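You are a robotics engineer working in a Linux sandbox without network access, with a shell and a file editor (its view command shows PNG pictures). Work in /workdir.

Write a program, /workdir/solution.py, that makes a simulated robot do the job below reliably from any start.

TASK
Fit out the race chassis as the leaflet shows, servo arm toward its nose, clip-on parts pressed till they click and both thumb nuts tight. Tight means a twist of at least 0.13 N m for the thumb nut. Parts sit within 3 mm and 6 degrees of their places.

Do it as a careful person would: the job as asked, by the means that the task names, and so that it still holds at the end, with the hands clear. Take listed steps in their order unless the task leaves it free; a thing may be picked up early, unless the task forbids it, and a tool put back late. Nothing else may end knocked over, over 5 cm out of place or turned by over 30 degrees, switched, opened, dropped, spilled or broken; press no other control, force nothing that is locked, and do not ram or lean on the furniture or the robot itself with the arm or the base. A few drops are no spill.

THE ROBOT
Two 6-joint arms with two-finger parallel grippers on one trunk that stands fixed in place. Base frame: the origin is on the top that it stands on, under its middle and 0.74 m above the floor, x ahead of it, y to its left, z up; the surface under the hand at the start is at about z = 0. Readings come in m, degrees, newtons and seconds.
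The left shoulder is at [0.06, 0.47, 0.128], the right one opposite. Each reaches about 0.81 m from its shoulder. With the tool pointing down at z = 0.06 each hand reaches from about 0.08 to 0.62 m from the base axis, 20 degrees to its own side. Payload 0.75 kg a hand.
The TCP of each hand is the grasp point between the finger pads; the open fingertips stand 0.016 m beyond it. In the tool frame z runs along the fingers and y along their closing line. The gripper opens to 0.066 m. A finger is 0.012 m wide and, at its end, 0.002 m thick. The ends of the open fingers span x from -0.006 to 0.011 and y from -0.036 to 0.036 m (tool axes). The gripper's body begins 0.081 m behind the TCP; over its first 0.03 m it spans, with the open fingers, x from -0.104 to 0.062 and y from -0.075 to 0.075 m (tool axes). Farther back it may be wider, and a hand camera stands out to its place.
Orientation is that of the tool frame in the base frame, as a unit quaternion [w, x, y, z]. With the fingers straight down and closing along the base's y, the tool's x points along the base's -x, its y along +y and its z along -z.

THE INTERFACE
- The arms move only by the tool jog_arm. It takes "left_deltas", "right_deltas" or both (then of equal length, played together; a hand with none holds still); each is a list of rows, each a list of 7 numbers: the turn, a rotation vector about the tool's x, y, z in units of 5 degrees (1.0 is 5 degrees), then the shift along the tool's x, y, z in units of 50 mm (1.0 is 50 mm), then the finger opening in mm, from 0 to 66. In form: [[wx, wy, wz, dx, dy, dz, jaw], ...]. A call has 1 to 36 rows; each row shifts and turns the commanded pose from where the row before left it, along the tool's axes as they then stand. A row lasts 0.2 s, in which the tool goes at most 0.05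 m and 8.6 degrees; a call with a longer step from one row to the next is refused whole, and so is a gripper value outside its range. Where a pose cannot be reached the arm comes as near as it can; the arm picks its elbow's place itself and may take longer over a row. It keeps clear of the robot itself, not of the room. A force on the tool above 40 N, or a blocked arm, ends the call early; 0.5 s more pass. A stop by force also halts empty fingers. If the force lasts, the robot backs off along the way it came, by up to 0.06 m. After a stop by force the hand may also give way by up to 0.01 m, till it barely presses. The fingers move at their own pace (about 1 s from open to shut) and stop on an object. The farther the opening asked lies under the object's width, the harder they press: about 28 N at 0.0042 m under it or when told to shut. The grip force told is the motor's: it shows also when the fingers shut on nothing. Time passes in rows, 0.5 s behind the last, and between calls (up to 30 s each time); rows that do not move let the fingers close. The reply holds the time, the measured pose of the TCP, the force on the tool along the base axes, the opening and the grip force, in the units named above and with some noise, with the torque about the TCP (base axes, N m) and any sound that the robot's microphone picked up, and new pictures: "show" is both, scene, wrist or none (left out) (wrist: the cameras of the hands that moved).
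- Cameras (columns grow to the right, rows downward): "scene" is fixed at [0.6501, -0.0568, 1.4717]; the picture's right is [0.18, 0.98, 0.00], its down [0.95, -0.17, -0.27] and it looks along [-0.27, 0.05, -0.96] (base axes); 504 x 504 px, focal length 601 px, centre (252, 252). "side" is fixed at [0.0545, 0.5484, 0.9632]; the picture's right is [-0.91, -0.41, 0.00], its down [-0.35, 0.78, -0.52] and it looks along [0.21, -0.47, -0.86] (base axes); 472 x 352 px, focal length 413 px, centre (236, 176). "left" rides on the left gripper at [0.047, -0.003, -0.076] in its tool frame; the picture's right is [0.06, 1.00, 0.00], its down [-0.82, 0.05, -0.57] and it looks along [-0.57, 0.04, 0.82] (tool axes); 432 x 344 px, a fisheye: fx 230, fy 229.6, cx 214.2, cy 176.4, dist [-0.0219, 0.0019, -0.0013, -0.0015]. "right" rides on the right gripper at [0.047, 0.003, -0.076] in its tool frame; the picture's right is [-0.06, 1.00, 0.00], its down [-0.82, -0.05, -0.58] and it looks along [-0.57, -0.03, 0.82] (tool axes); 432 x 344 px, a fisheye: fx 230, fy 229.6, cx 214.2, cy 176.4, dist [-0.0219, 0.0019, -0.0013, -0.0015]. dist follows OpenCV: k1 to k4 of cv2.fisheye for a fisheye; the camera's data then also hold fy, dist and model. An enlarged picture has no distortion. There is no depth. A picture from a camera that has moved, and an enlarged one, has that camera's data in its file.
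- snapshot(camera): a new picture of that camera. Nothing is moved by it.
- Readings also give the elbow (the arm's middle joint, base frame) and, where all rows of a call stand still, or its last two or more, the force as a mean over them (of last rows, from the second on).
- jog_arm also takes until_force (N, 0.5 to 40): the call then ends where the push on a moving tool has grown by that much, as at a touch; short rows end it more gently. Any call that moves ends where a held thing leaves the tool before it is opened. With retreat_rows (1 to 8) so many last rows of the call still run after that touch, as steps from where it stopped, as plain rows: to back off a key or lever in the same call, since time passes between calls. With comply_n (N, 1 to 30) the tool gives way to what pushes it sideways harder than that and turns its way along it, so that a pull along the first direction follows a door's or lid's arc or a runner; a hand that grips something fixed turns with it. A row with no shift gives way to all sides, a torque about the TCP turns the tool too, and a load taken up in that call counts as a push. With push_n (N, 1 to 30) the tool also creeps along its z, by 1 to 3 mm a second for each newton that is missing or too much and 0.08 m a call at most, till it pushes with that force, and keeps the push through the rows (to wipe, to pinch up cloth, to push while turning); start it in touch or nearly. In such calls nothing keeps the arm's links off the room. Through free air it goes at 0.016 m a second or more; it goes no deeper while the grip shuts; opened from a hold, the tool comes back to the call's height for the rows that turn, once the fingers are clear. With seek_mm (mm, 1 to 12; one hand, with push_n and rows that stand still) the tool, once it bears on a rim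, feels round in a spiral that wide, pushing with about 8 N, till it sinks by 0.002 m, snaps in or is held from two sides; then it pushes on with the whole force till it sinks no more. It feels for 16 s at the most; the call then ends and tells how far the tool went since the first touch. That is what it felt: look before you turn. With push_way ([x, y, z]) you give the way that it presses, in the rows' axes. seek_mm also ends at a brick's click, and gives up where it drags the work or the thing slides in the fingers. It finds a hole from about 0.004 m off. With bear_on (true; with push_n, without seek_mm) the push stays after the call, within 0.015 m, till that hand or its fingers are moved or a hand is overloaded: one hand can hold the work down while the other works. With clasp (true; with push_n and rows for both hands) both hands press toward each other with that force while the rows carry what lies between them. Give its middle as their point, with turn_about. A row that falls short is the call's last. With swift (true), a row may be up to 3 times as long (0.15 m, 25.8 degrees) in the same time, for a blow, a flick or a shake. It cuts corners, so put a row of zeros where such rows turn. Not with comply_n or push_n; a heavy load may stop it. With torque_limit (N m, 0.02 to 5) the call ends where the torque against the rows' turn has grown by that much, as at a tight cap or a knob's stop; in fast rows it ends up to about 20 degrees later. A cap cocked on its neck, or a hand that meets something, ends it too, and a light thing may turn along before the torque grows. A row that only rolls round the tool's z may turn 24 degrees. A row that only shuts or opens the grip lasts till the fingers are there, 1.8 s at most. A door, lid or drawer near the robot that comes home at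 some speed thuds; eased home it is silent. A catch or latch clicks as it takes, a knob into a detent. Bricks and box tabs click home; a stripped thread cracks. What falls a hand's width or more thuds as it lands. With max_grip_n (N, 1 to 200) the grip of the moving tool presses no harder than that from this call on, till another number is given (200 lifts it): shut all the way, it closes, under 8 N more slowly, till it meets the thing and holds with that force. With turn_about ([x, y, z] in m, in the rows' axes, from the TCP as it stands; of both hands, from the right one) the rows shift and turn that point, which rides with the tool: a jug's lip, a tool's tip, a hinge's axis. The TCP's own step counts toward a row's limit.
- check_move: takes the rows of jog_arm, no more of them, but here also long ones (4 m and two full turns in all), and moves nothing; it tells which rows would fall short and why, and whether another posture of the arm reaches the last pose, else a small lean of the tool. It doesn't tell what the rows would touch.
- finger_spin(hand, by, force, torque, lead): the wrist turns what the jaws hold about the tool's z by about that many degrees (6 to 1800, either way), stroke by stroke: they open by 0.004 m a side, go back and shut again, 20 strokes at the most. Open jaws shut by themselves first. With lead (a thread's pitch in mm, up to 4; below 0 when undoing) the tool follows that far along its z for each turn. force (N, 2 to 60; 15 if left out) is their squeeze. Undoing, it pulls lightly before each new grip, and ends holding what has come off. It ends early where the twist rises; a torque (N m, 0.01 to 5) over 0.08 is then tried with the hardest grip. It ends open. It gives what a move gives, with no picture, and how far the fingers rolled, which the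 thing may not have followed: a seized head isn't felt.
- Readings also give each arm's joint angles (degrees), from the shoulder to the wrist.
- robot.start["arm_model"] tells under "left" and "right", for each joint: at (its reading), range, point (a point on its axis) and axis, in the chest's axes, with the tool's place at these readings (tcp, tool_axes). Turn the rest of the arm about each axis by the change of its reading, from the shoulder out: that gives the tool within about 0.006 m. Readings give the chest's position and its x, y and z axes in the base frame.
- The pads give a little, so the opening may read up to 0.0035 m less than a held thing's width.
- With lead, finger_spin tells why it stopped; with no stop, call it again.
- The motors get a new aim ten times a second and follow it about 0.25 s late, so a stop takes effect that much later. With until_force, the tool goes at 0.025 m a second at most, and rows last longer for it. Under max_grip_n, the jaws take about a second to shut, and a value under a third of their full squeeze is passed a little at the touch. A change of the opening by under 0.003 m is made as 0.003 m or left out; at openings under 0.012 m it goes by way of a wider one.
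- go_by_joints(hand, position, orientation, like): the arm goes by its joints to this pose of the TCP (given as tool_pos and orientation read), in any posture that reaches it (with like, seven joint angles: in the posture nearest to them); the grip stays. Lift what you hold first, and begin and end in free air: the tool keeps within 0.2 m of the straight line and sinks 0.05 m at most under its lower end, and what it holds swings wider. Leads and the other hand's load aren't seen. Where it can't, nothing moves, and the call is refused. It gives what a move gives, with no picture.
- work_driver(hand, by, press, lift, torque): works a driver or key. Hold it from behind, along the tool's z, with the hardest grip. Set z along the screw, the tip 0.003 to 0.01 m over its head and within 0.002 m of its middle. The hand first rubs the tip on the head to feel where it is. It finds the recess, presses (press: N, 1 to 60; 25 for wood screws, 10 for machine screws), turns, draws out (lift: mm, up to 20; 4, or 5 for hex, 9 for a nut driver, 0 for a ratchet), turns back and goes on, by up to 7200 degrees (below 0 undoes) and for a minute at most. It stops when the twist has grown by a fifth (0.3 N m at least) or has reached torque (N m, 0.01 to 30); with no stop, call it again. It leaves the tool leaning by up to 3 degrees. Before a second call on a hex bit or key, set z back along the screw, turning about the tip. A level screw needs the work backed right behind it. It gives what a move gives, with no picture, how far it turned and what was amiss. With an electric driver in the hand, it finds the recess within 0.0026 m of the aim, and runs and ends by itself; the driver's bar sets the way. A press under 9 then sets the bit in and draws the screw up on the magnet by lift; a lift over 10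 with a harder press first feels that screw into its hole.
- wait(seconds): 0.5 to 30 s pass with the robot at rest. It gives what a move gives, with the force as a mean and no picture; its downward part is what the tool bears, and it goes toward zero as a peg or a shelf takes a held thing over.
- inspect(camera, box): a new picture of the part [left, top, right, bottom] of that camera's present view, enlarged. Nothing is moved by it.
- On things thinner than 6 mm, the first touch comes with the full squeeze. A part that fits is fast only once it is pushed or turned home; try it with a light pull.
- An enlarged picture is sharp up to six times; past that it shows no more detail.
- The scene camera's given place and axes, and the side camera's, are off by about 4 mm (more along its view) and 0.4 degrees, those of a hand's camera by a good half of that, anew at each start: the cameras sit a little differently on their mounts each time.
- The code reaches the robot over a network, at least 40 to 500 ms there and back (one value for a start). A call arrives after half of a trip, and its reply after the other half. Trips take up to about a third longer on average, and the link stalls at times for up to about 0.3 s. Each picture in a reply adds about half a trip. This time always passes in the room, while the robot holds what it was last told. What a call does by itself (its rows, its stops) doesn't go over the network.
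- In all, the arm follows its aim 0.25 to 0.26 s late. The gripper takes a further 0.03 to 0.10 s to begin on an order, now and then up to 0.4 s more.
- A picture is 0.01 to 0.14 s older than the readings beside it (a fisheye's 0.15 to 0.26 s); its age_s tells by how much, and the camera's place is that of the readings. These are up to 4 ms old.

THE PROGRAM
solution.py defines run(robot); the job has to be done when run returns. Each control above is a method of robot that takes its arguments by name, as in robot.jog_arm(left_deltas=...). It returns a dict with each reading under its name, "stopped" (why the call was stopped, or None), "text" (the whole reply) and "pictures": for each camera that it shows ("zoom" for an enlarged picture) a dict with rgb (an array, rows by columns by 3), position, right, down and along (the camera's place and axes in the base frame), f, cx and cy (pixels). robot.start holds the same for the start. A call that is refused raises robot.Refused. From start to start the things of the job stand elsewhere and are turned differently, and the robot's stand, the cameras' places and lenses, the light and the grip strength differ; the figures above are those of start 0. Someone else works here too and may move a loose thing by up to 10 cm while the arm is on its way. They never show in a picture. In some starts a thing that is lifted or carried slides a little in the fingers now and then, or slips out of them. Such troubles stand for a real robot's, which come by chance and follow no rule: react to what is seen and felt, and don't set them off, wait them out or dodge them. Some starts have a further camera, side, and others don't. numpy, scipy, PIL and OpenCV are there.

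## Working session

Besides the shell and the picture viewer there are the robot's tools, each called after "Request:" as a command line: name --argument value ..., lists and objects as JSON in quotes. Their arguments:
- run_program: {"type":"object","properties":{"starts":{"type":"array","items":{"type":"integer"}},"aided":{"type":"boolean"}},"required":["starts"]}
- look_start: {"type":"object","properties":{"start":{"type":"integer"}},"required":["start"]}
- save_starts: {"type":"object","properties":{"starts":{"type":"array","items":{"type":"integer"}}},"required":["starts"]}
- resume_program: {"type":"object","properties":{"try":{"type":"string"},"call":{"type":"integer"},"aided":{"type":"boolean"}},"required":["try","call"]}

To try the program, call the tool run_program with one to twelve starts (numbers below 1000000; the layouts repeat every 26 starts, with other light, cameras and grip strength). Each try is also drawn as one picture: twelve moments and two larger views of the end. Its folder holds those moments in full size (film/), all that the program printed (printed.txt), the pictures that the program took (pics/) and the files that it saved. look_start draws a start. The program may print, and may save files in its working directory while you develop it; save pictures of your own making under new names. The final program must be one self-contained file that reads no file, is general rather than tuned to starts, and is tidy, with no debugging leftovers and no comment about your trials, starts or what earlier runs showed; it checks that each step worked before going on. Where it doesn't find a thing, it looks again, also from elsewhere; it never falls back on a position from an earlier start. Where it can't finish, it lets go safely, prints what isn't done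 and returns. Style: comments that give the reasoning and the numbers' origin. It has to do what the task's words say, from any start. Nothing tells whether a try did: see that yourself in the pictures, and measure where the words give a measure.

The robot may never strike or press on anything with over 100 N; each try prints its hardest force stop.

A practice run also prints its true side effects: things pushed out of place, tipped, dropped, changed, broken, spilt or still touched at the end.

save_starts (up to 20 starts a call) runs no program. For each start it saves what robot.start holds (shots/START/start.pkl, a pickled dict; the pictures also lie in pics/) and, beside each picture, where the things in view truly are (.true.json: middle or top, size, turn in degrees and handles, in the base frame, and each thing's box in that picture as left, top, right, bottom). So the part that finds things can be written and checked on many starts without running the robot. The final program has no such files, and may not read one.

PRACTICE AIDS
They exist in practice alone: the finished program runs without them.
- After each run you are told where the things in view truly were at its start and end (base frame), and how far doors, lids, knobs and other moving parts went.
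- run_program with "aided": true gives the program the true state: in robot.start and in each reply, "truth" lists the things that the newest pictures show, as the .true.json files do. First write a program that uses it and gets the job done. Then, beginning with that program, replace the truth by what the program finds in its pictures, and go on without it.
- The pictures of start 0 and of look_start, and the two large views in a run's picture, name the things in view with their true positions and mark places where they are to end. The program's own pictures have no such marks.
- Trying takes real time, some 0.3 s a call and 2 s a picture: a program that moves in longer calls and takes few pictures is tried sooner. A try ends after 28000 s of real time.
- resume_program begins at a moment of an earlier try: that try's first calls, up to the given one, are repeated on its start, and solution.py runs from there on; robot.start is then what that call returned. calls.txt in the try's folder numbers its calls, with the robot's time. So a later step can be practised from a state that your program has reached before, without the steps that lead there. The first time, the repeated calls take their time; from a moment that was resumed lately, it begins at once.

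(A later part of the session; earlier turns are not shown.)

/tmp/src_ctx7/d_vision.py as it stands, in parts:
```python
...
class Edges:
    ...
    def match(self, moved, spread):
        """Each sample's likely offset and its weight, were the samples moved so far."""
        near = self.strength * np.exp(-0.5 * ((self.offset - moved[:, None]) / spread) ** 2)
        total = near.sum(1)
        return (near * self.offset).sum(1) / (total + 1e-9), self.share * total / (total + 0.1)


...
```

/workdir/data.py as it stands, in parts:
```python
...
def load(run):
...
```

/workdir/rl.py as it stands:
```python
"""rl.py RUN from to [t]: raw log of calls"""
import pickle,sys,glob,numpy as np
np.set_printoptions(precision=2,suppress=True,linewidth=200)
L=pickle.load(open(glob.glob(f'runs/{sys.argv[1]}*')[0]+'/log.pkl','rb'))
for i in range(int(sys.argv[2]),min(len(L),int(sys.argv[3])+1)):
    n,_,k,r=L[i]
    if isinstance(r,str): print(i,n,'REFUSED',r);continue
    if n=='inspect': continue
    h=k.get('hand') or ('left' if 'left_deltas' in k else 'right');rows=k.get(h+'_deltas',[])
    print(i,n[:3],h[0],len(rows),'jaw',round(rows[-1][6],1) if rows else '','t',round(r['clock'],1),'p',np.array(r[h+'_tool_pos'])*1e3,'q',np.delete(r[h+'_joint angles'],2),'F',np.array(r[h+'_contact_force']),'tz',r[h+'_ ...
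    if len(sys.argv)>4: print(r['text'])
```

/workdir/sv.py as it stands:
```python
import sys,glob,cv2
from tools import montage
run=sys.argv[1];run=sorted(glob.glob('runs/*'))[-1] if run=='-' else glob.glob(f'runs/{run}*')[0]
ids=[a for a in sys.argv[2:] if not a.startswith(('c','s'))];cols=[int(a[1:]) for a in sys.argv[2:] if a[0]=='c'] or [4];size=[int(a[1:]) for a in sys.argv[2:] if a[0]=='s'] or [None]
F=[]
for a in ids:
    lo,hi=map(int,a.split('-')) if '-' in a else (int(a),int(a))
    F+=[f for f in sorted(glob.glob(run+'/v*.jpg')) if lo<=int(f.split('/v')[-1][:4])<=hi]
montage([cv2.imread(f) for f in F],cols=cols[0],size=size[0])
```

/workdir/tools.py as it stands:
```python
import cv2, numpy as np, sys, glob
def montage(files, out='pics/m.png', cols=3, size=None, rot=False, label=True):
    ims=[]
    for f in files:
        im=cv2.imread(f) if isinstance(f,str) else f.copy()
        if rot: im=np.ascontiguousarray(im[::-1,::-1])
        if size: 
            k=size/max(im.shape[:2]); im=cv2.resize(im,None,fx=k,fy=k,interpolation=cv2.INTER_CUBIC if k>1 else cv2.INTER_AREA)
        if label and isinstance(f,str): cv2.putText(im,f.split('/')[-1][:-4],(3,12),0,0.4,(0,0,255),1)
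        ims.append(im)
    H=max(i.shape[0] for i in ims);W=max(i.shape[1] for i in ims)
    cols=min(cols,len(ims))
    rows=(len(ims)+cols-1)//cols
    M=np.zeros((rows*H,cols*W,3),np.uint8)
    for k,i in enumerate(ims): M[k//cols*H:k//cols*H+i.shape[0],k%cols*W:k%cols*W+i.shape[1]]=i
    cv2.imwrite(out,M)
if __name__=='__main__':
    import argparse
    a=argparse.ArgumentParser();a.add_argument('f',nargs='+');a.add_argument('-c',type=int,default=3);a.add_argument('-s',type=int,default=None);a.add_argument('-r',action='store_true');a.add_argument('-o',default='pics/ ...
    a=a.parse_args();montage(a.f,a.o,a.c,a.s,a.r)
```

Request:
resume_program --try "028_start37" --call 641

```text
start 37: the program ran to its end; ended at 1826 s after 119 calls; force stops 0; side effects: none; picture: runs/029_start37/film.png
truly, at the start (base frame, m): steering servo middle [0.265, 0.273, 0.028], turned -32.0 degrees; radio receiver middle [0.43, 0.413, 0.014], turned -20.0 degrees; speed controller middle [0.407, 0.314, 0.017], turned -6.0 degrees; brushless motor middle [0.283, -0.328, 0.024], turned -89.0 degrees; race battery middle [0.299, -0.245, 0.019], turned -89.0 degrees; battery brace middle [0.48, -0.371, 0.013], turned 63.0 degrees; buggy wing middle [0.461, -0.245, 0.02], turned 90.0 degrees; servo arm middle [0.254, 0.376, 0.013], turned 37.0 degrees; receiver cover middle [0.333, 0.431, 0.016], turned 23.0 degrees; cooling fan middle [0.47, 0.3, 0.012], turned -23.0 degrees; heat sink middle [0.375, -0.327, 0.022], turned -89.0 degrees; thumb nut middle [0.573, 0.311, 0.007], turned 125.0 degrees; thumb nut middle [0.437, 0.372, 0.013], turned 0.0 degrees; wing clamp middle [0.538, 0.397, 0.008], turned 138.0 degrees; race chassis middle [0.375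, 0.035, 0.052], turned -90.0 degrees; set-up jig middle [0.375, 0.046, 0.007], turned -90.0 degrees
truly, at the end (base frame, m): steering servo middle [0.374, 0.148, 0.05], turned -90.0 degrees; radio receiver middle [0.345, 0.105, 0.036], turned -90.0 degrees; speed controller middle [0.403, 0.104, 0.039], turned -90.0 degrees; brushless motor middle [0.368, -0.025, 0.046], turned -90.0 degrees; race battery middle [0.374, 0.037, 0.041], turned -90.0 degrees; battery brace middle [0.375, 0.037, 0.061], turned -90.0 degrees; buggy wing middle [0.461, -0.245, 0.02], turned 90.0 degrees; servo arm middle [0.384, 0.156, 0.074], turned -91.0 degrees; receiver cover middle [0.345, 0.105, 0.039], turned -91.0 degrees; cooling fan middle [0.403, 0.104, 0.053], turned -1.0 degrees; heat sink middle [0.374, -0.025, 0.055], turned 90.0 degrees; thumb nut middle [0.573, 0.311, 0.007], turned 125.0 degrees; thumb nut middle [0.314, 0.037, 0.063], turned -97.0 degrees; wing clamp middle [0.538, 0.397, 0.008], turned 138.0 degrees; race chassis middle [0.374, 0.036, 0.052], turned -90.0 degrees; set-up jig middle [0.375, 0.046, 0.007], turned -90.0 degrees
pped [-0.08 -0.15  0.15  0.42 -0.72 -0.98] 17.8
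[99] STOP stopped in row 3 (left hand): the torque grew by the amount asked; the commanded pose is now the measured one
clock: 1782.2
left_tool_pos: [0.3087, 0.0239, 0.0765]
left_orientation: [0.009, -0.534, 0.845, -0.032]
left_contact_force: [0.2, 2.6, 0.4]
left_ft_torque: [-0.01, -0.01, -0.2]
left_gripper_width: 0.0175
left_grip_force: 29.5
left_joint angles: [61.3, 31.7, 0.0, 73.0, -1.2, 71.7, 126.3]
left_elbow: [0.1601, 0.287, 0.3519]
right_tool_pos: [0.2133, -0.4529, 0.252]
right_orientation: [0.015, -0.016, 1.0, -0.004]
right_contact_force: [-0.5, 0.6, 0.2]
right_ft_torque: [-0.02, -0.04, 0.0]
right_gripper_width: 0.0658
right_grip_force: 0.0
right_joint angles: [7.2, -39.8, 0.0, 119.2, -0.6, 99.0, 5.3]
right_elbow: [-0.085, -0.488, 0.3971]
left joints allow a turn about the tool's z of: [300.0, -40.0]
chest position: [0.0, -0.0, 0.1282]
chest axes: [[1.0, 0.0, 0.0], [0.0, 1.0, 0.0], [0.0, 0.0, 1.0]]
stopped in row 3 (left hand): the torque grew by the amount asked; the commanded pose is now the measured one
[99] rolled 17.42 [-0.24  0.3   0.13] 17.5 -0.2
[101] opened [ 0.64 -1.04  2.86]
[104] back [-1.94 -1.37 -0.93  4.39 -6.51 33.41]
[105] nut 0.61 [ 0.04  0.04 -6.66 -0.1   0.2   0.96]
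[112] gripped [-0.13 -0.16 -0.09  0.13 -0.32  0.68] 17.8
[113] STOP stopped in row 3 (left hand): the torque grew by the amount asked; the commanded pose is now the measured one
clock: 1809.2
left_tool_pos: [0.3084, 0.0233, 0.0782]
left_orientation: [0.007, -0.519, 0.854, -0.033]
left_contact_force: [-1.4, 1.0, 0.2]
left_ft_torque: [0.01, -0.04, -0.15]
left_gripper_width: 0.0175
left_grip_force: 30.1
left_joint angles: [61.3, 31.5, 0.0, 73.1, -1.0, 71.7, 124.1]
left_elbow: [0.1599, 0.2879, 0.3531]
right_tool_pos: [0.2133, -0.4529, 0.252]
right_orientation: [0.015, -0.016, 1.0, -0.004]
right_contact_force: [-0.2, 0.1, 0.1]
right_ft_torque: [-0.03, -0.02, 0.03]
right_gripper_width: 0.0658
right_grip_force: 0.2
right_joint angles: [7.2, -39.8, 0.0, 119.2, -0.6, 99.0, 5.3]
right_elbow: [-0.085, -0.488, 0.3971]
left joints allow a turn about the tool's z of: [300.0, -50.0]
chest position: [0.0, -0.0, 0.1282]
chest axes: [[1.0, 0.0, 0.0], [0.0, 1.0, 0.0], [0.0, 0.0, 1.0]]
stopped in row 3 (left hand): the torque grew by the amount asked; the commanded pose is now the measured one
[113] rolled 19.57 [-0.58 -0.77  0.2 ] 17.5 -0.15
[115] opened [-0.22 -0.77  1.08]
[118] back [-1.46 -0.72  0.21  1.64 -3.05 28.38]
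cpu 3 calls 120
```

```bash
cd /workdir && grep "^\[" runs/029_start37/printed.txt | cut -c1-150; python rl.py 029_start37 1 200 | grep "jog l 36 jaw 0.0" | cut -c1-170
```

```text
[2] chassis 0.65 277 [ 0.07 -0.23 -0.05 -0.78 -0.08  0.78]
[3] nut 0.56 [-0.01 -0.03  7.55 -0.26 -0.39  5.35]
[7] gripped [-0.37 -0.07 -0.21  0.54 -0.02  0.67] 17.8
[8] rolled 289.82 [ 0.54  0.32 -0.73] 17.8 0.0
[10] opened [ 0.34  0.02 -0.42]
[11] back [-0.21 -0.23 -0.49  0.57 -0.34  0.02]
[12] nut 0.56 [-0.03 -0.04 11.11 -0.36 -0.01  4.69]
[17] gripped [-0.04 -0.09 -0.63  0.56  0.1  -0.12] 17.5
[18] rolled 289.82 [ 0.24  0.39 -0.59] 17.5 0.02
[20] opened [ 0.68  0.64 -0.49]
[21] back [-0.16 -0.11  0.2   0.72 -0.31  0.55]
[22] nut 0.56 [-0.01 -0.08 12.63 -0.29  0.31  4.4 ]
[26] gripped [-0.14 -0.18 -0.04  0.42 -0.53  0.44] 17.8
[27] rolled 289.67 [ 0.82  0.39 -0.62] 17.8 0.01
[29] opened [ 0.8   0.16 -0.62]
[30] back [-0.2  -0.33 -0.58  1.4  -0.32  0.42]
[31] nut 0.58 [ 0.04  0.02 -7.93 -0.14  0.08  3.37]
[35] gripped [ 0.01 -0.15  0.14  0.16  0.34 -0.1 ] 17.8
[36] rolled 289.62 [ 0.22  0.01 -0.31] 17.8 -0.02
[38] opened [ 0.24 -0.52 -0.35]
[39] back [-0.17 -0.04 -0.92 -0.38 -0.74  0.67]
[40] nut 0.61 [ 0.02  0.02 -3.23 -0.2   0.33  2.56]
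[43] gripped [ 0.05  0.04 -0.    0.23  0.29  1.34] 17.5
[44] rolled 289.97 [-0.09  0.06 -0.81] 17.5 -0.01
[46] opened [ 0.34  0.29 -0.62]
[47] back [-0.17  0.06 -0.86 -0.81 -0.47  0.39]
[48] nut 0.6 [ 0.02 -0.02 -1.09 -0.66  0.43  2.25]
[54] gripped [-0.07  0.   -0.34  0.71  0.53 -0.57] 17.8
[55] rolled 290.09 [-0.15 -0.28 -0.15] 17.8 0.04
[57] opened [ 0.25 -0.06  0.06]
[58] back [-0.12 -0.08 -0.89 -0.37 -0.62  0.97]
[59] nut 0.6 [ 0.02 -0.02  2.33 -0.21  0.43  1.46]
[62] gripped [-0.02 -0.03 -0.47  0.28 -0.04  0.52] 17.5
[63] rolled 290.34 [ 0.43  0.08 -0.62] 17.5 0.0
[65] opened [ 0.73  0.33 -0.32]
[66] back [-0.2  -0.16 -0.59  0.17 -0.55  0.25]
[67] nut 0.52 [-0.   -0.02  6.84 -0.26  0.44  0.75]
[70] gripped [ 0.1  -0.08 -0.21  0.25  0.38 -0.56] 17.5
[71] STOP stopped in row 22 (left hand): the torque grew by the amount asked; the commanded pose is now the measured one
[71] rolled 168.0 [ 0.05 -0.23 -0.29] 17.5 -0.13
[73] opened [ 1.82 -2.63  2.88]
[76] back [-2.34 -1.52 -0.28  6.67 -8.6  31.14]
[77] nut 0.6 [ 0.03  0.02 -5.29  0.14  0.21  0.68]
[86] gripped [ 0.32  0.07  0.01  0.19  0.5  -2.14] 17.8
[87] STOP stopped in row 3 (left hand): the torque grew by the amount asked; the commanded pose is now the measured one
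[87] rolled 16.09 [-0.22 -0.56  0.09] 17.5 -0.23
[89] opened [ 1.46 -3.51  4.04]
[92] back [-2.51 -1.44 -0.35  4.76 -7.71 33.81]
[93] nut 0.6 [ 0.02  0.06 -6.17 -0.37  0.21  1.03]
[98] gripped [-0.08 -0.15  0.15  0.42 -0.72 -0.98] 17.8
[99] STOP stopped in row 3 (left hand): the torque grew by the amount asked; the commanded pose is now the measured one
[99] rolled 17.42 [-0.24  0.3   0.13] 17.5 -0.2
[101] opened [ 0.64 -1.04  2.86]
[104] back [-1.94 -1.37 -0.93  4.39 -6.51 33.41]
[105] nut 0.61 [ 0.04  0.04 -6.66 -0.1   0.2   0.96]
[112] gripped [-0.13 -0.16 -0.09  0.13 -0.32  0.68] 17.8
[113] STOP stopped in row 3 (left hand): the torque grew by the amount asked; the commanded pose is now the measured one
[113] rolled 19.57 [-0.58 -0.77  0.2 ] 17.5 -0.15
[115] opened [-0.22 -0.77  1.08]
[118] back [-1.46 -0.72  0.21  1.64 -3.05 28.38]
8 jog l 36 jaw 0.0 t 1551.4 p [309.7  24.1  81.7] q [  61.2   31.2   72.9   -1.2   72.  -146.1] F [-0.2  1.  -1.5] tz 0.0 w 17.8 30.1  
18 jog l 36 jaw 0.0 t 1578.2 p [309.4  24.6  80.3] q [  61.2   31.4   72.7   -1.2   72.2 -146.1] F [-3.4  8.1 -5.7] tz 0.02 w 17.5 29.5  
27 jog l 36 jaw 0.0 t 1603.7 p [309.8  24.3  80.6] q [  61.2   31.3   72.9   -1.4   72.  -146. ] F [-3.3  5.7 -4.3] tz 0.01 w 17.8 29.9  
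36 jog l 36 jaw 0.0 t 1629.2 p [309.1  24.5  79.3] q [  61.3   31.4   72.9   -1.4   72.  -145.9] F [-0.3  1.2  0.8] tz -0.02 w 17.8 29.6  
44 jog l 36 jaw 0.0 t 1653.1 p [308.9  24.8  79.4] q [  61.2   31.4   72.9   -1.2   72.1 -146.3] F [0.6 0.4 0.2] tz -0.01 w 17.5 29.8  
55 jog l 36 jaw 0.0 t 1681.3 p [308.8  24.8  77.9] q [  61.3   31.4   73.4   -1.3   71.6 -146.4] F [-1.9  4.3 -1.5] tz 0.04 w 17.8 30.4  
63 jog l 36 jaw 0.0 t 1706.1 p [309.4  24.6  77.7] q [  61.2   31.5   73.1   -1.3   71.7 -146.6] F [-1.2  2.2  0. ] tz 0.0 w 17.5 29.8  
71 jog l 36 jaw 0.0 t 1728.1 p [309.   24.7  76.2] q [ 61.2  31.6  73.2  -1.2  71.7 -24.3] F [-1.8  3.3  0.5] tz -0.13 w 17.5 29.8  stopped in row 22 (left hand): the tor
87 jog l 36 jaw 0.0 t 1757.9 p [309.1  24.2  74.9] q [ 61.2  31.9  73.   -1.1  71.8 127.6] F [-0.1  1.3  0.1] tz -0.23 w 17.5 29.7  stopped in row 3 (left hand): the torq
99 jog l 36 jaw 0.0 t 1782.2 p [308.7  23.9  76.5] q [ 61.3  31.7  73.   -1.2  71.7 126.3] F [0.2 2.6 0.4] tz -0.2 w 17.5 29.5  stopped in row 3 (left hand): the torque g
113 jog l 36 jaw 0.0 t 1809.2 p [308.4  23.3  78.2] q [ 61.3  31.5  73.1  -1.   71.7 124.1] F [-1.4  1.   0.2] tz -0.15 w 17.5 30.1  stopped in row 3 (left hand): the tor
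```

```bash
cd /workdir && python rl.py 029_start37 70 92 | cut -c1-170; python - <<'E'
import pickle,numpy as np
L=pickle.load(open('runs/029_start37/log.pkl','rb'))
for i in (72,74,75): print(i,L[i][2] if L[i][0]!='jog_arm' else np.round(L[i][2]['left_deltas'],3))
print(L[75][3]['text'][-600:])
E
```

```text
70 jog l 3 jaw 0.0 t 1722.0 p [308.9  24.9  76.5] q [ 61.3  31.6  73.2  -1.3  71.7 143.5] F [ 5.4 -9.7  3. ] tz 0.03 w 17.5 29.6  
71 jog l 36 jaw 0.0 t 1728.1 p [309.   24.7  76.2] q [ 61.2  31.6  73.2  -1.2  71.7 -24.3] F [-1.8  3.3  0.5] tz -0.13 w 17.5 29.8  stopped in row 22 (left hand): the tor
72 jog l 2 jaw 0.0 t 1729.3 p [309.1  24.9  76.7] q [ 61.2  31.6  73.1  -1.3  71.8 -23.5] F [ -6.4  12.8 -12.7] tz -0.06 w 17.5 30.1  
73 jog l 3 jaw 27.0 t 1731.0 p [310.6  22.4  79.5] q [ 61.2  31.6  72.6  -1.3  71.7 -23.2] F [ 1.8 -4.3 -1.6] tz 0.07 w 27.6 0.1  
74 jog l 5 jaw 27.0 t 1732.8 p [313.1  18.4 105.8] q [ 61.2  30.2  69.9  -1.4  74.1 -21.9] F [-1.5  0.7 -6.1] tz -0.04 w 27.6 0.0  
75 go_ l 0 jaw  t 1733.9 p [314.1  17.9 107.2] q [ 61.2  30.2  69.7  -1.5  74.2 -21.9] F [-5.8  9.7 -4.1] tz 0.05 w 27.6 0.1  
76 jog l 36 jaw 27.0 t 1742.0 p [315.1  16.8 108.2] q [ 61.2  30.2  69.5  -1.5  74.1 143.1] F [-0.8  1.5  0. ] tz -0.02 w 27.6 0.2  
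78 jog l 4 jaw 27.0 t 1744.3 p [310.8  23.7  85.2] q [ 61.1  31.4  71.8  -1.3  73.1 143.8] F [-2.1  2.9  0.9] tz 0.0 w 27.6 0.0  
79 jog l 3 jaw 27.0 t 1745.7 p [309.8  23.8  87.3] q [ 61.2  31.4  71.4  -1.3  73.8 144. ] F [-1.1  0.9 -5.7] tz 0.02 w 27.6 0.0  
80 jog l 5 jaw 27.0 t 1747.6 p [310.1  23.6  76.6] q [ 61.2  31.9  72.6  -1.3  72.  143.9] F [ 2.4 -3.4  2.9] tz 0.04 w 27.6 0.0  
81 jog l 3 jaw 27.0 t 1749.0 p [309.7  22.7  78. ] q [ 61.3  31.6  72.8  -1.2  71.6 143.7] F [  7.8 -14.4  -0.5] tz 0.0 w 27.6 0.1  
82 jog l 3 jaw 27.0 t 1750.5 p [310.1  23.2  78.3] q [ 61.2  31.5  72.9  -1.3  71.6 143.9] F [ 2.2 -5.2 -1.6] tz 0.02 w 27.6 0.1  
83 jog l 3 jaw 27.0 t 1751.9 p [309.9  23.5  77.8] q [ 61.2  31.6  73.   -1.3  71.6 143.8] F [ 0.8 -0.5  2.8] tz 0.04 w 27.6 0.0  
84 jog l 3 jaw 27.0 t 1753.4 p [309.2  25.1  74.6] q [ 61.2  31.9  73.   -1.3  72.  143.7] F [-3.8  6.   0.2] tz 0.0 w 27.6 0.0  
85 jog l 2 jaw 27.0 t 1754.6 p [309.7  24.7  74.6] q [ 61.2  31.9  73.   -1.4  71.9 143.7] F [ 0.6 -1.2  0.2] tz 0.02 w 27.6 0.0  
86 jog l 3 jaw 0.0 t 1756.2 p [309.3  24.7  74.8] q [ 61.3  31.9  73.   -1.3  71.9 143.7] F [ 0.3 -1.7 -0.8] tz -0.03 w 17.8 30.1  
87 jog l 36 jaw 0.0 t 1757.9 p [309.1  24.2  74.9] q [ 61.2  31.9  73.   -1.1  71.8 127.6] F [-0.1  1.3  0.1] tz -0.23 w 17.5 29.7  stopped in row 3 (left hand): the torq
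88 jog l 2 jaw 0.0 t 1759.1 p [309.1  24.3  75.2] q [ 61.3  31.9  72.9  -1.2  71.9 128.2] F [ -7.2   9.7 -12.9] tz -0.1 w 17.5 29.4  
89 jog l 3 jaw 27.0 t 1760.8 p [310.6  21.4  79. ] q [ 61.2  31.9  72.3  -1.2  71.8 128.5] F [  5.5 -10.2  -0.8] tz 0.05 w 27.3 0.0  
90 jog l 5 jaw 27.0 t 1762.6 p [312.7  18.5 106.7] q [ 61.3  30.1  70.   -1.3  74.1 130. ] F [-2.1  0.9 -6.8] tz 0.0 w 27.3 0.0  
91 go_ l 0 jaw  t 1763.7 p [313.   17.6 107.1] q [ 61.2  30.   70.   -1.2  74.  130. ] F [-1.8  4.5 -2.7] tz -0.01 w 27.3 0.2  
92 jog l 36 jaw 27.0 t 1771.8 p [313.6  17.6 109.2] q [ 61.2  30.   69.6  -1.3  74.2 143.3] F [ 3.  -4.8  0.7] tz -0.04 w 27.3 0.1  
72 [[-0.175 -0.347 -0.052 -0.092  0.069 -0.284  0.   ]
 [ 0.     0.     0.     0.     0.     0.     0.   ]]
74 [[-1.89e-01 -3.71e-01 -2.32e-01 -1.09e-01  6.60e-02 -4.10e-01  2.70e+01]
 [-1.00e-03  0.00e+00 -4.00e-03 -6.00e-03  6.00e-03 -1.00e-01  2.70e+01]
 [-1.00e-03  0.00e+00 -2.44e-01 -6.00e-03  5.00e-03 -1.00e-01  2.70e+01]
 [-0.00e+00 -0.00e+00  2.40e-01  0.00e+00  0.00e+00  0.00e+00  2.70e+01]
 [ 0.00e+00  0.00e+00  0.00e+00  0.00e+00  0.00e+00  0.00e+00  2.70e+01]]
75 {'hand': 'left', 'position': [0.3157737206748038, 0.015505587983504156, 0.12067308463732672], 'orientation': [0.06701468577898125, 0.6619995866244368, 0.746419826125645, -0.011091544778856311], 'like': [61.15701851352299, 29.094112105317343, 0.0, 69.10062399998115, -1.428299323525533, 74.14154381179446, -21.68431548464195]}
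-4.1]
left_ft_torque: [-0.25, -0.05, 0.05]
left_gripper_width: 0.0276
left_grip_force: 0.1
left_joint angles: [61.2, 30.2, 0.0, 69.7, -1.5, 74.2, -21.9]
left_elbow: [0.157, 0.293, 0.3571]
right_tool_pos: [0.2133, -0.4529, 0.252]
right_orientation: [0.015, -0.015, 1.0, -0.004]
right_contact_force: [0.7, 0.4, 0.4]
right_ft_torque: [0.01, 0.02, -0.01]
right_gripper_width: 0.0658
right_grip_force: 0.1
right_joint angles: [7.2, -39.8, 0.0, 119.2, -0.6, 99.0, 5.3]
right_elbow: [-0.085, -0.488, 0.3971]
chest position: [0.0, -0.0, 0.1282]
chest axes: [[1.0, 0.0, 0.0], [0.0, 1.0, 0.0], [0.0, 0.0, 1.0]]
```

```bash
cd /workdir && grep -n "plan brace" runs/028_start36/printed.txt | cut -c1-200; awk '/plan brace/{f=1} f' runs/028_start36/printed.txt | head -24 | cut -c1-170
```

```text
225:[506] plan brace right seat 0.02 lean 0.0 pad [0.  0.  9.5] w 13.5 ground -2.97 tilts 0.98 0.43
[506] plan brace right seat 0.02 lean 0.0 pad [0.  0.  9.5] w 13.5 ground -2.97 tilts 0.98 0.43
[510] hover 0.81 [-0.32 -3.41  0.26 -0.73 -0.25  0.6 ]
[515] at grasp [ 0.08  0.14 -0.21 -0.97 -0.36 -0.02]
[516] width 12.9 13.5 32.8
[518] in hand 0.74 [-0.69 -0.09  0.03 -0.14 -0.   -0.43]  12.9
[522] in hand 0.81 [-0.83 -0.21 -0.07  0.18 -0.05  0.06] SLID 12.9
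[523] chassis 0.71 316 [ 0.07 -0.02 -0.02  0.03  0.45  0.34]
[532] over seat [ 0.31 -0.24  0.09  0.5   0.81 24.68]
[533] in hand 0.81 [-0.69 -0.03 -0.06  0.02 -0.04  0.02]  12.9
[534] chassis 0.68 369 [-0.05  0.    0.08 -0.2  -0.48 -0.14]
[539] over seat [-0.1  -0.03 -0.33 -0.04 -0.27 15.81]
[540] pressed 2 [ 0.24 -0.16  0.05  0.14  0.54  0.58] [10.8 22.1  2.6] 
[541] pressed 7 [ 0.25 -0.    0.09 -0.71 -0.01  5.86] [2.6 6.5 2.8] 
[542] in hand 0.82 [ 0.1  -0.04 -0.05 -0.02  0.05 -0.11]  12.9
[543] chassis 0.7 316 [ 0.06  0.03 -0.09  0.17 -0.   -0.05]
[543] seated 0.91 6.02 0.26
[545] in hand 0.8 [-0.07  0.02  0.02  0.03 -0.03  0.14]  12.9
[546] chassis 0.68 321 [-0.02 -0.02  0.01 -0.    0.21 -0.04]
[555] over seat [-0.07 -0.02  0.07 -0.73  0.02 18.87]
[556] in hand 0.81 [ 0.01 -0.02 -0.05 -0.03  0.02 -0.06]  12.9
[557] chassis 0.7 305 [ 0.04 -0.03 -0.05  0.6   0.39 -0.2 ]
[566] over seat [ 0.22 -0.1   0.15 -1.37 -0.21 23.6 ]
[567] pressed 2 [ 0.28  0.04  0.11 -1.3  -0.34  5.96] [2.7 4.9 0.8] 
[568] pressed 7 [-0.05  0.1   0.13 -1.5  -1.47  0.8 ] [4.5 8.3 2.1] 
```

```bash
cd /workdir && python rl.py 028_start36 520 568 | cut -c1-150; python - <<'E'
import pickle,numpy as np
L=pickle.load(open('runs/028_start36/log.pkl','rb'))
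for i in list(range(524,533))+[540,541]: print(i,np.round(np.array(L[i][2]['right_deltas'])[:,:6]*[5,5,5,50,50,50],1).tolist()[:3])
E
```

```text
520 jog r 25 jaw 0.0 t 1025.5 p [324.8  36.6 170.7] q [61.4 44.4 32.5  2.7 95.4 67. ] F [ -9.1 -18.8  -6.8] tz -0.06 w 12.9 32.8  
521 jog r 8 jaw 0.0 t 1027.8 p [324.2  37.  101.4] q [61.7 52.7 30.   2.2 97.5 67.1] F [-0.2 -1.9  2.1] tz -0.02 w 12.9 33.3  
524 jog r 4 jaw 0.0 t 1030.9 p [323.8  37.8  96.1] q [61.7 54.7 27.2  2.4 99.2 67.3] F [ -6.5 -11.1  -2.3] tz -0.03 w 12.9 32.5  
525 jog r 3 jaw 0.0 t 1032.1 p [323.9  36.9  99.6] q [61.7 54.2 27.4  2.4 99.4 67. ] F [-3.8 -4.5 -6.1] tz -0.05 w 12.9 32.6  
526 jog r 3 jaw 0.0 t 1033.4 p [324.5  37.9  97.1] q [61.7 54.5 27.3  2.4 99.  67.3] F [-10.3 -19.   -3.6] tz -0.01 w 12.9 32.9  
527 jog r 3 jaw 0.0 t 1034.8 p [324.6  37.3  96.2] q [61.7 54.5 27.4  2.2 99.2 67.2] F [ -7.1 -11.7  -4.7] tz -0.03 w 12.9 33.0  
528 jog r 3 jaw 0.0 t 1036.0 p [324.9  37.1  98.1] q [61.7 54.4 27.3  2.2 99.3 67.1] F [ 3.3  3.7 -4.2] tz -0.04 w 12.9 32.4  
529 jog r 3 jaw 0.0 t 1037.3 p [324.1  37.1  91.9] q [61.7 54.4 28.4  2.4 98.4 67.4] F [ -8.4 -15.3  -4.2] tz -0.03 w 12.9 33.4  
530 jog r 3 jaw 0.0 t 1038.6 p [324.2  38.2  98.3] q [61.7 54.7 26.6  2.5 99.6 67.1] F [-10.9 -18.9  -4.9] tz -0.03 w 12.9 32.9  
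531 jog r 3 jaw 0.0 t 1039.9 p [324.4  37.6  94.5] q [61.7 54.4 27.9  2.4 98.8 67.3] F [ 2.5  4.7 -3.7] tz -0.04 w 12.9 33.3  
532 jog r 3 jaw 0.0 t 1041.2 p [324.7  38.1 101.8] q [61.7 54.6 26.3  2.3 99.7 67.1] F [-10.8 -19.6  -4.5] tz -0.05 w 12.9 32.7  
535 jog r 5 jaw 0.0 t 1044.4 p [325.2  38.2  93. ] q [61.8 55.6 26.   2.  99.8 67.3] F [3.4 7.2 3.1] tz -0.03 w 12.9 33.1  
536 jog r 3 jaw 0.0 t 1045.7 p [324.7  38.3  97.7] q [ 61.8  55.7  24.9   2.1 100.7  67. ] F [ 9.8 17.7  1.1] tz 0.02 w 12.9 32.8  
537 jog r 3 jaw 0.0 t 1047.2 p [324.   37.1  92. ] q [61.8 55.3 26.6  2.1 99.8 67.6] F [11.7 22.1  2.7] tz -0.03 w 12.9 33.3  
538 jog r 3 jaw 0.0 t 1048.5 p [324.2  36.8  92. ] q [61.8 55.3 26.6  2.  99.8 67.2] F [-10.2 -19.1  -4.6] tz -0.04 w 12.9 33.1  
539 jog r 3 jaw 0.0 t 1049.8 p [324.1  37.   92.7] q [ 61.8  55.4  26.4   2.  100.   67.5] F [ -5.2 -11.1  -1.6] tz -0.04 w 12.9 33.0  
540 jog r 8 jaw 0.0 t 1052.1 p [324.2  37.8  77.5] q [61.8 54.1 31.8  2.  95.5 67.2] F [10.8 22.1  2.6] tz -0.01 w 12.9 32.7  
541 jog r 4 jaw 0.0 t 1053.6 p [323.4  37.2  82.8] q [61.8 54.  31.   2.2 96.4 67.2] F [2.6 6.5 2.8] tz -0.01 w 12.9 32.8  
544 jog r 5 jaw 0.0 t 1056.9 p [323.2  37.2 100.8] q [61.8 51.3 32.8  2.3 95.4 67.2] F [ 9.4 19.   1.5] tz -0.01 w 12.9 32.8  
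547 jog r 4 jaw 0.0 t 1060.0 p [323.1  36.3  97.8] q [ 61.8  55.1  25.9   2.2 100.7  67.5] F [-3.7 -5.8  0.2] tz -0.01 w 12.9 33.1  
548 jog r 3 jaw 0.0 t 1061.3 p [323.3  36.8  97.4] q [ 61.8  55.2  25.9   2.2 100.5  67.3] F [-1.  -0.6  2.4] tz -0.06 w 12.9 33.0  
549 jog r 3 jaw 0.0 t 1062.5 p [323.4  37.   93.3] q [ 61.8  56.1  24.9   2.1 101.1  67.3] F [4.7 8.1 3.8] tz -0.02 w 12.9 32.6  
550 jog r 3 jaw 0.0 t 1063.8 p [323.   37.5  96.4] q [ 61.8  55.3  25.9   2.2 100.4  67.3] F [10.7 22.5  1.4] tz -0.02 w 12.9 32.8  
551 jog r 3 jaw 0.0 t 1065.1 p [323.2  37.2  95.9] q [ 61.8  55.7  25.1   2.1 100.9  67.6] F [ -9.2 -19.1  -3.5] tz -0.06 w 12.9 32.9  
552 jog r 3 jaw 0.0 t 1066.4 p [323.5  38.6 102.3] q [ 61.8  55.8  23.8   2.3 101.6  67.2] F [10.8 20.8  1.3] tz -0.02 w 12.9 32.7  
553 jog r 3 jaw 0.0 t 1067.7 p [323.7  36.5  98.9] q [ 61.8  55.5  25.1   2.  101.1  67.5] F [-2.7 -6.1 -6.3] tz -0.04 w 12.9 33.0  
554 jog r 3 jaw 0.0 t 1069.0 p [323.6  38.5  96.1] q [ 61.8  56.2  24.2   2.3 101.1  67.4] F [ -9.5 -18.4  -4.9] tz -0.02 w 12.9 33.1  
555 jog r 3 jaw 0.0 t 1070.3 p [323.6  37.4  95.7] q [ 61.8  55.6  25.3   2.1 100.7  67.3] F [ 9.4 18.3  0.6] tz -0.03 w 12.9 33.1  
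558 jog r 3 jaw 0.0 t 1073.3 p [324.1  37.9 106.2] q [ 61.8  54.7  25.1   2.1 100.8  67.5] F [-3.1 -4.9 -3. ] tz -0.04 w 12.9 33.0  
559 jog r 4 jaw 0.0 t 1074.8 p [323.8  37.7  88.6] q [ 61.8  56.4  25.3   2.3 100.5  67.6] F [ -9.5 -19.7  -3.7] tz -0.05 w 12.9 32.9  
560 jog r 3 jaw 0.0 t 1076.1 p [324.1  37.9  89.6] q [ 61.7  56.3  25.2   2.3 100.5  67.6] F [12.2 21.   1.7] tz -0.03 w 12.9 32.8  
561 jog r 3 jaw 0.0 t 1077.4 p [323.8  37.1  90.3] q [61.8 55.2 27.2  2.3 99.3 67.3] F [11.8 21.2  1.8] tz -0.01 w 12.9 33.2  
562 jog r 3 jaw 0.0 t 1078.7 p [322.9  37.   94.6] q [ 61.9  55.1  26.5   2.1 100.1  67.4] F [ -9.9 -18.1  -4.7] tz -0.03 w 12.9 33.1  
563 jog r 3 jaw 0.0 t 1080.0 p [323.6  38.3  95. ] q [ 61.9  56.3  24.2   2.1 101.2  67.7] F [-0.5  1.   2.4] tz -0.03 w 12.9 33.0  
564 jog r 3 jaw 0.0 t 1081.2 p [323.4  36.8  93.3] q [ 61.8  55.7  25.7   2.1 100.6  67.4] F [-3.  -5.4 -5.7] tz -0.09 w 12.9 32.6  
565 jog r 3 jaw 0.0 t 1082.5 p [324.1  38.   91.5] q [61.8 55.5 26.4  2.1 99.7 67.6] F [11.1 21.6  2. ] tz 0.0 w 12.9 32.5  
566 jog r 3 jaw 0.0 t 1083.8 p [323.5  37.4 100.2] q [ 61.8  55.3  25.2   2.2 100.9  67.3] F [ -8.5 -14.   -4.8] tz -0.02 w 12.9 33.0  
567 jog r 10 jaw 0.0 t 1086.5 p [323.6  37.4  82.6] q [61.8 53.9 31.2  2.3 96.2 67.3] F [2.7 4.9 0.8] tz 0.04 w 12.9 33.4  
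568 jog r 5 jaw 0.0 t 1088.2 p [323.4  36.4  77.4] q [61.8 53.8 32.4  2.2 95.4 67.3] F [4.5 8.3 2.1] tz 0.03 w 12.9 32.6  
524 [[0.3, 0.2, 0.2, -0.7, 0.1, 2.4], [0.4, 0.2, 1.3, -0.5, 0.0, 1.9], [0.0, 0.0, -1.2, 0.0, 0.0, 0.0]]
525 [[-1.9, -1.0, 0.8, 0.3, -0.3, -23.5], [-0.0, 0.0, -1.2, 0.0, 0.0, 0.0], [0.0, 0.0, 0.0, 0.0, 0.0, 0.0]]
526 [[1.6, 0.7, 1.6, -0.7, 0.7, 23.4], [0.0, -0.0, -1.2, 0.0, 0.0, 0.0], [0.0, 0.0, 0.0, 0.0, 0.0, 0.0]]
527 [[-0.4, -0.2, 0.8, 0.9, -0.8, -8.8], [-0.0, 0.0, -1.2, 0.0, 0.0, 0.0], [0.0, 0.0, 0.0, 0.0, 0.0, 0.0]]
528 [[-1.4, -0.5, 1.1, 0.3, 0.6, -15.4], [-0.0, 0.0, -1.2, 0.0, 0.0, 0.0], [0.0, 0.0, 0.0, 0.0, 0.0, 0.0]]
529 [[2.0, 0.9, 1.6, 0.4, -0.9, 23.4], [-0.0, 0.0, -1.2, 0.0, 0.0, 0.0], [0.0, 0.0, 0.0, 0.0, 0.0, 0.0]]
530 [[-0.0, -0.1, 0.9, -0.6, -0.0, -1.0], [-0.0, 0.0, -1.2, 0.0, 0.0, 0.0], [0.0, 0.0, 0.0, 0.0, 0.0, 0.0]]
531 [[-1.5, -0.8, 1.3, 0.8, -0.7, -18.6], [0.0, 0.0, -1.2, 0.0, 0.0, 0.0], [0.0, 0.0, 0.0, 0.0, 0.0, 0.0]]
532 [[1.2, 0.6, 1.1, -0.5, 0.3, 14.9], [-0.0, -0.0, -1.2, 0.0, 0.0, -0.0], [0.0, 0.0, 0.0, 0.0, 0.0, 0.0]]
540 [[-1.9, -0.9, 0.0, 0.8, 0.3, -17.5], [-0.0, 0.0, -0.0, -0.1, 0.1, 2.6], [-0.0, 0.0, -0.0, -0.1, 0.1, 2.6]]
541 [[-0.3, -0.2, -0.0, -0.1, 0.5, -3.2], [0.6, 0.3, 0.0, 0.2, -0.9, 5.6], [0.6, 0.3, 0.0, 0.2, -0.9, 5.6]]
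```

```bash
cd /workdir && for r in 027_start18 028_start27 028_start30 028_start36 028_start37; do echo == $r; awk '/plan servo arm .* seat/{f=1} /plan motor/{f=0} f' runs/$r/printed.txt | grep -v "hover\|at grasp\|width" | head -20 | cut -c1-150; done
```

```text
== 027_start18
[325] plan servo arm left seat 0.2 lean 0.0 pad [0.  0.  6.5] w 16.0 ground -0.33 tilts 1.18 0.32
[336] in hand 0.62 [ 0.43 -0.35  0.37  0.09  0.02 -0.33]  15.0
[340] in hand 0.61 [-0.3  -0.09  0.1   0.07  0.03  0.09]  15.0
[341] chassis 0.62 512 [ 0.13 -0.02 -0.09  0.09 -0.76  0.39]
[343] over seat [-0.16 -0.04 -0.06  0.3  -0.18 10.27]
[344] in hand 0.64 [-0.08 -0.04 -0.02  0.03  0.   -0.06]  15.0
[345] chassis 0.64 515 [ 0.12 -0.02 -0.05  0.08  0.12 -0.15]
[347] over seat [-0.1   0.09 -0.08  0.08  0.08  7.28]
[348] pressed 2 [-0.2   0.03 -0.09  0.18  0.03  1.18] [ 3.  -4.3 10.8] 
[349] pressed 6 [-0.27 -0.03 -0.1   0.29 -0.1   1.08] [ 4.6 -4.5 15.8] 
[350] pressed 10 [-0.23  0.01 -0.09  0.18  0.02  0.97] [ 0.8 -0.5 16. ] 
[351] pressed 14 [-0.23 -0.01 -0.09  0.38  0.21 -0.02] [ 4.5 -6.5 21.3] snap
[355] chassis 0.65 558 [-0.08 -0.01  0.12 -0.13 -0.1   0.11]
[355] after 0.72
[355] sits 0.19 -0.05 1.3
== 028_start27
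== 028_start30
[296] plan servo arm left seat 0.17 lean 0.0 pad [0.  0.  6.5] w 16.0 ground -1.36 tilts 0.62 0.16
[310] in hand 0.63 [ 0.12 -0.65  1.04  0.53 -0.53 -0.22]  14.9
[314] in hand 0.67 [-0.36  0.3  -0.23  0.04 -0.    0.  ]  14.9
[315] chassis 0.63 461 [ 0.   -0.02  0.04  0.34 -0.43  0.58]
[319] over seat [-0.07 -0.12  0.11  0.2  -0.28 10.6 ]
[320] in hand 0.66 [-0.03  0.16  0.02  0.01  0.   -0.  ]  14.9
[321] chassis 0.62 458 [ 0.05 -0.02 -0.05  0.03 -0.42 -0.23]
[325] over seat [-0.05 -0.09  0.15  0.06 -0.3   6.91]
[326] pressed 2 [ 0.04  0.01 -0.26 -0.47  0.55  0.51] [0.  0.2 5.8] 
[327] pressed 6 [ 0.01 -0.01 -0.26 -0.37  0.44  0.31] [-0.2  0.3 11.7] 
[328] pressed 10 [-0.02 -0.03 -0.25 -0.17  0.43  0.  ] [ 1.8 -1.1 15.6] 
[329] pressed 14 [ 0.11 -0.1  -0.35 -0.14  1.16 -0.38] [ 4.6 -5.9 19.3] 
[330] pressed 18 [ 0.11  0.13 -0.39 -0.51  1.49 -2.21] [ 4.8 -5.5 19.5] 
[331] pressed 21 [ 0.4   0.11 -0.39 -0.69  2.57 -4.92] [ 6.4 -7.2 20.6] 
[332] in hand 0.63 [ 0.18  0.01  0.74 -0.36  0.21 -5.68] SLID 15.1
[333] chassis 0.57 445 [-0.11 -0.01  0.09 -0.06 -1.88 -1.39]
[333] seated 3.98 2.23 1.35
[335] in hand 0.65 [ 0.03 -0.02  0.15 -0.01 -0.1   0.05]  15.1
[336] chassis 0.57 483 [ 0.11  0.01 -0.01 -0.15  0.1  -1.03]
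[342] over seat [-0.02 -0.07  0.42  0.05  0.89  9.99]
== 028_start36
[320] plan servo arm left seat 0.15 lean 0.0 pad [0.  0.  6.5] w 16.0 ground -0.82 tilts 0.43 0.16
servo arm: it isn't where it was; trying again
[330] spot red [387.15 303.73  15.  ] 418 True 0.1
[334] identify ['servo arm'] servo arm 0.81 [391.25 303.77  12.03] 0.66
[334]    way 0.81 False 0.66 -31.17
[334] plan servo arm left seat 0.17 lean 0.0 pad [0.  0.  6.5] w 16.0 ground -0.59 tilts 0.66 0.16
[346] in hand 0.68 [ 0.07 -0.35  0.63  0.1  -0.4  -0.75]  14.4
[350] in hand 0.74 [-0.05 -0.2  -0.05 -0.01  0.02  0.05]  14.4
[351] chassis 0.73 284 [ 0.05 -0.01  0.06  0.32 -0.47  0.26]
[353] over seat [-0.1   0.05  0.22  0.34 -0.06  9.74]
[354] in hand 0.77 [ 0.09  0.16  0.02  0.04 -0.02 -0.03]  14.4
[355] chassis 0.69 273 [ 0.04  0.02 -0.02  0.2  -0.06 -0.14]
[361] over seat [ 0.06  0.12  0.05 -0.27  0.07  6.59]
[362] pressed 2 [-0.23 -0.12  0.    0.31 -0.65  0.9 ] [ 3.5 -3.7 12. ] 
[363] pressed 6 [-0.22 -0.18 -0.01  0.34 -0.54  0.8 ] [ 3.4 -5.  14.5] 
[364] pressed 10 [-0.26 -0.16  0.    0.33 -0.57  0.5 ] [ 4.  -6.5 17. ] snap
[368] chassis 0.73 374 [ 0.08  0.04  0.02 -0.25  0.06 -0.17]
[369] sits 0.77 0.05 0.05 0.88
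== 028_start37
[387] plan servo arm left seat 0.15 lean 0.0 pad [0.  0.  6.5] w 16.0 ground 1.28 tilts 0.2 0.06
[397] in hand 0.7 [ 0.24  0.29 -1.31 -0.05  0.28 -0.13]  15.0
[401] in hand 0.68 [-0.2  -0.12  0.04  0.06  0.03 -0.03]  15.0
[402] chassis 0.65 511 [ 0.02  0.03 -0.02 -0.24 -0.49  0.2 ]
[408] over seat [ 0.04 -0.3   0.46  0.13  0.33 10.26]
[409] in hand 0.7 [ 0.21 -0.13 -0.05 -0.02 -0.04 -0.  ]  15.0
[410] chassis 0.65 523 [ 0.04  0.01 -0.04 -0.35  0.37 -0.35]
[418] over seat [-0.03  0.08  0.04 -0.42 -0.15  6.86]
[419] pressed 2 [-0.19  0.   -0.43  0.06 -1.    0.94] [ 3.5 -3.1 11. ] 
[420] pressed 6 [-0.32 -0.1  -0.43  0.11 -1.03  0.7 ] [ 7.1 -8.7 17.3] 
[421] pressed 10 [-0.22 -0.17 -0.42  0.04 -0.99  0.5 ] [ 4.1 -3.8 16.8] 
[422] pressed 14 [-0.1  -0.13 -0.42  0.02 -0.36 -0.59] [ 4.7 -4.4 18.8] snap
[426] chassis 0.68 676 [ 0.02  0.04 -0.    0.19 -0.21  0.28]
[427] sits 0.75 0.38 0.05 0.79
```

```bash
cd /workdir && python - <<'E'
import glob,re,numpy as np
for f in sorted(glob.glob('runs/02[78]*/printed.txt')):
    k=0;name='';n=0
    for l in open(f):
        m=re.match(r'\[(\d+)\] plan (.*?) (left|right)',l)
        if m: name=m[2];k=0;n+=1
        m=re.match(r'\[(\d+)\] in hand ([\d.]+) \[(.*?)\]',l)
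        if m:
            k+=1;v=np.array(m[3].split(),float)
            if np.linalg.norm(v[3:])>2 or np.linalg.norm(v[:3])>4 or float(m[2])<0.4: print(f.split('/')[1],name,'look',k,l.strip()[:90])
        if 'trying again' in l and 'nut:' not in l: print('    ',f.split('/')[1],l.strip()[:110])
    print(f.split('/')[1],'picks',n)
E
```

```text
027_start18 cover look 1 [307] in hand 0.69 [ 0.63 -9.21  0.42  1.13 -0.62 -0.34] SLID 36.8
027_start18 cover look 2 [311] in hand 0.74 [ 0.7   8.57 -0.22 -1.03  0.36  0.18] SLID 36.8
027_start18 picks 16
     027_start28 servo arm: the fingers missed it; trying again
027_start28 servo arm look 1 [386] in hand 0.21 [ 0.02 17.73 -0.22 -2.9  -0.98 -0.34] SLID 14.4
     027_start28 servo arm: it isn't seen between the fingers; trying again
     027_start28 servo arm: there is no way to take it; trying again
     027_start28 servo arm: there is no way to take it; trying again
     027_start28 servo arm: there is no way to take it; trying again
     027_start28 servo arm: there is no way to take it; trying again
     027_start28 servo arm: there is no way to take it; trying again
     027_start28 servo arm: there is no way to take it; trying again
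     027_start28 servo arm: there is no way to take it; trying again
     027_start28 servo arm: there is no way to take it; trying again
     027_start28 servo arm: there is no way to take it; trying again
     027_start28 servo arm: there is no way to take it; trying again
     027_start28 servo arm: there is no way to take it; trying again
     027_start28 servo arm: there is no way to take it; trying again
     027_start28 servo arm: there is no way to take it; trying again
     027_start28 servo arm: there is no way to take it; trying again
027_start28 picks 9
     028_start27 fan: the arm fell behind; trying again
028_start27 picks 4
028_start28 picks 21
028_start30 servo arm look 4 [332] in hand 0.63 [ 0.18  0.01  0.74 -0.36  0.21 -5.68] SLID 15.1
     028_start30 servo arm: it isn't seen on its seat; trying again
028_start30 picks 6
     028_start31 fan: it isn't where it was; trying again
     028_start31 servo arm: stopped in row 8 (left hand): the held thing left the tool; the commanded pose is now the measured 
028_start31 picks 9
     028_start36 servo arm: it isn't where it was; trying again
028_start36 picks 13
028_start37 servo look 2 [297] in hand 0.54 [ 1.16  4.03 -0.43  1.77 -0.57  3.28] SLID 18.9
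028_start37 servo look 4 [314] in hand 0.46 [ 0.12 -1.05  0.08 -1.6   0.28  2.19] SLID 18.9
028_start37 cover look 2 [367] in hand 0.75 [-0.47  0.73  0.02  0.38  0.03  4.99] SLID 37.1
028_start37 picks 14
```

```bash
cd /workdir && awk '/plan servo arm/{f=1} f' runs/028_start31/printed.txt | head -32 | cut -c1-190
```

```text
[357] plan servo arm left stage 90 23.35 lean -95.0 pad [1.8 7.6 9. ] w 31.5 ground -1.13 tilts 5.43 5.43
[361] hover 0.79 [ 0.45 -0.36  0.32 -0.25  0.06  0.08]
[365] at grasp [ 0.2  -0.01 -0.04 -0.1  -0.47  0.36]
[366] grounded 4.81 [ 0.04 -0.32  0.    0.77 -0.8  -3.42]
[367] width 30.2 31.5 27.5
[369] in hand 0.75 [ 0.89 -0.02 -0.58 -0.05 -0.25 -0.65]  30.2
[373] in hand 0.71 [-0.09 -0.05  0.05 -0.07 -0.03  0.17]  30.2
[375] set down [-0.21  0.03 -0.29  0.19  0.12 -0.19]
[378] plan servo arm left seat 12.21 lean 40.0 pad [1.8 7.6 9. ] w 31.5 ground -0.19 tilts 49.74 39.87
[387] identify ['servo arm'] servo arm 0.72 [148.75  -0.48   5.96] 90.29
[387]    way 0.72 False 90.28 -92.52
[387] plan servo arm left seat 12.29 lean 40.0 pad [1.8 7.6 9. ] w 31.5 ground -0.4 tilts 50.28 39.87
[391] hover 0.78 [ 0.34 -0.03  0.09 -0.63  0.42  0.35]
[397] at grasp [-0.14  0.11  0.19  0.34 -1.25  1.21]
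[398] grounded 2.58 [-0.35  0.02  0.06  0.54 -1.25  1.11]
[399] width 30.0 31.5 28.3
[401] in hand 0.75 [ 0.15 -0.35 -0.38 -0.33 -0.04 -0.29]  30.0
servo arm: stopped in row 8 (left hand): the held thing left the tool; the commanded pose is now the measured one; trying again
Not done: the servo arm can't be found; not fitted: servo arm, motor, heat sink, battery, brace, nut, nut, wing, clamp
cpu 114 calls 485
```

```bash
cd /workdir && python rl.py 028_start31 396 410 | cut -c1-230; python sv.py 028_start31 369 373 391 401 c4
```

```text
396 jog l 3 jaw 45.5 t 902.0 p [156.9   7.8  19.3] q [  59.7   29.6  105.8   67.1   54.3 -121.1] F [ 2.  -2.2 -1.1] tz -0.04 w 45.1 0.4  
397 jog l 3 jaw 45.5 t 903.3 p [156.8   7.8  19.4] q [  59.7   29.5  105.8   67.4   54.3 -121. ] F [-0.1 -4.2  0.4] tz 0.18 w 45.1 0.7  
398 jog l 4 jaw 45.5 t 904.8 p [157.    7.8  19.3] q [  59.6   29.6  105.9   67.5   54.3 -121.4] F [ 1.8 -1.7 12.4] tz -0.06 w 45.4 1.2  
399 jog l 3 jaw 0.0 t 906.5 p [156.3   8.5  19.2] q [  59.6   29.5  106.    67.5   54.4 -121.6] F [ 2.  -0.3 12.5] tz -0.3 w 30.0 28.3  
400 jog l 7 jaw 0.0 t 908.6 p [155.6   8.2  47.4] q [  59.7   26.1  105.1   64.6   56.5 -117.2] F [-0.3 -0.1 -5.6] tz 0.17 w 30.0 28.6  
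402 jog l 8 jaw 0.0 t 912.1 p [155.2   9.2 168.5] q [ 59.8  14.2  96.9  54.5  66.9 -97.7] F [-0.5  1.2 -1.2] tz 0.07 w 0.0 21.6 thud stopped in row 8 (left hand): the held thing left the tool; 
403 jog l 2 jaw 0.0 t 913.2 p [153.1   9.3 169.7] q [ 59.9  14.2  96.9  54.7  67.1 -97.6] F [ 0.4 -0.4 -4.5] tz 0.26 w 0.0 21.6 thud 
404 jog l 3 jaw 8.0 t 915.2 p [152.9   9.7 169.8] q [ 59.9  14.2  96.8  54.6  67.3 -97.7] F [-0.7  0.7 -0.2] tz -0.05 w 8.1 0.1  
405 jog l 7 jaw 8.0 t 917.3 p [149.6  10.4 210.1] q [ 60.1  11.2  93.2  53.2  70.7 -93.2] F [-0.7  1.7 -5.3] tz 0.29 w 8.1 0.0  
406 go_ l 0 jaw  t 918.2 p [148.8  10.8 210.5] q [ 60.2  11.2  93.2  53.1  70.9 -93.3] F [ 1.8 -3.1 -0.5] tz 0.04 w 8.1 0.1  
407 jog l 33 jaw 66.0 t 925.6 p [204.8 449.5 250.7] q [  7.9 -39.8 119.5   0.1 101.1   9.1] F [ 5.2 -2.   3.8] tz 0.0 w 65.6 0.1  
408 jog r 30 jaw 66.0 t 932.3 p [137.6 -57.8 242.8] q [78.9  9.6 75.   1.  92.   6.4] F [-1.3 -9.1 -3.8] tz 0.03 w 65.9 0.1  
410 jog r 12 jaw 66.0 t 935.9 p [  57.5 -147.9  242.4] q [89.8 -9.6 98.1  1.  87.7  6.7] F [ 0.  10.4  3.7] tz -0.03 w 65.9 0.1  
```

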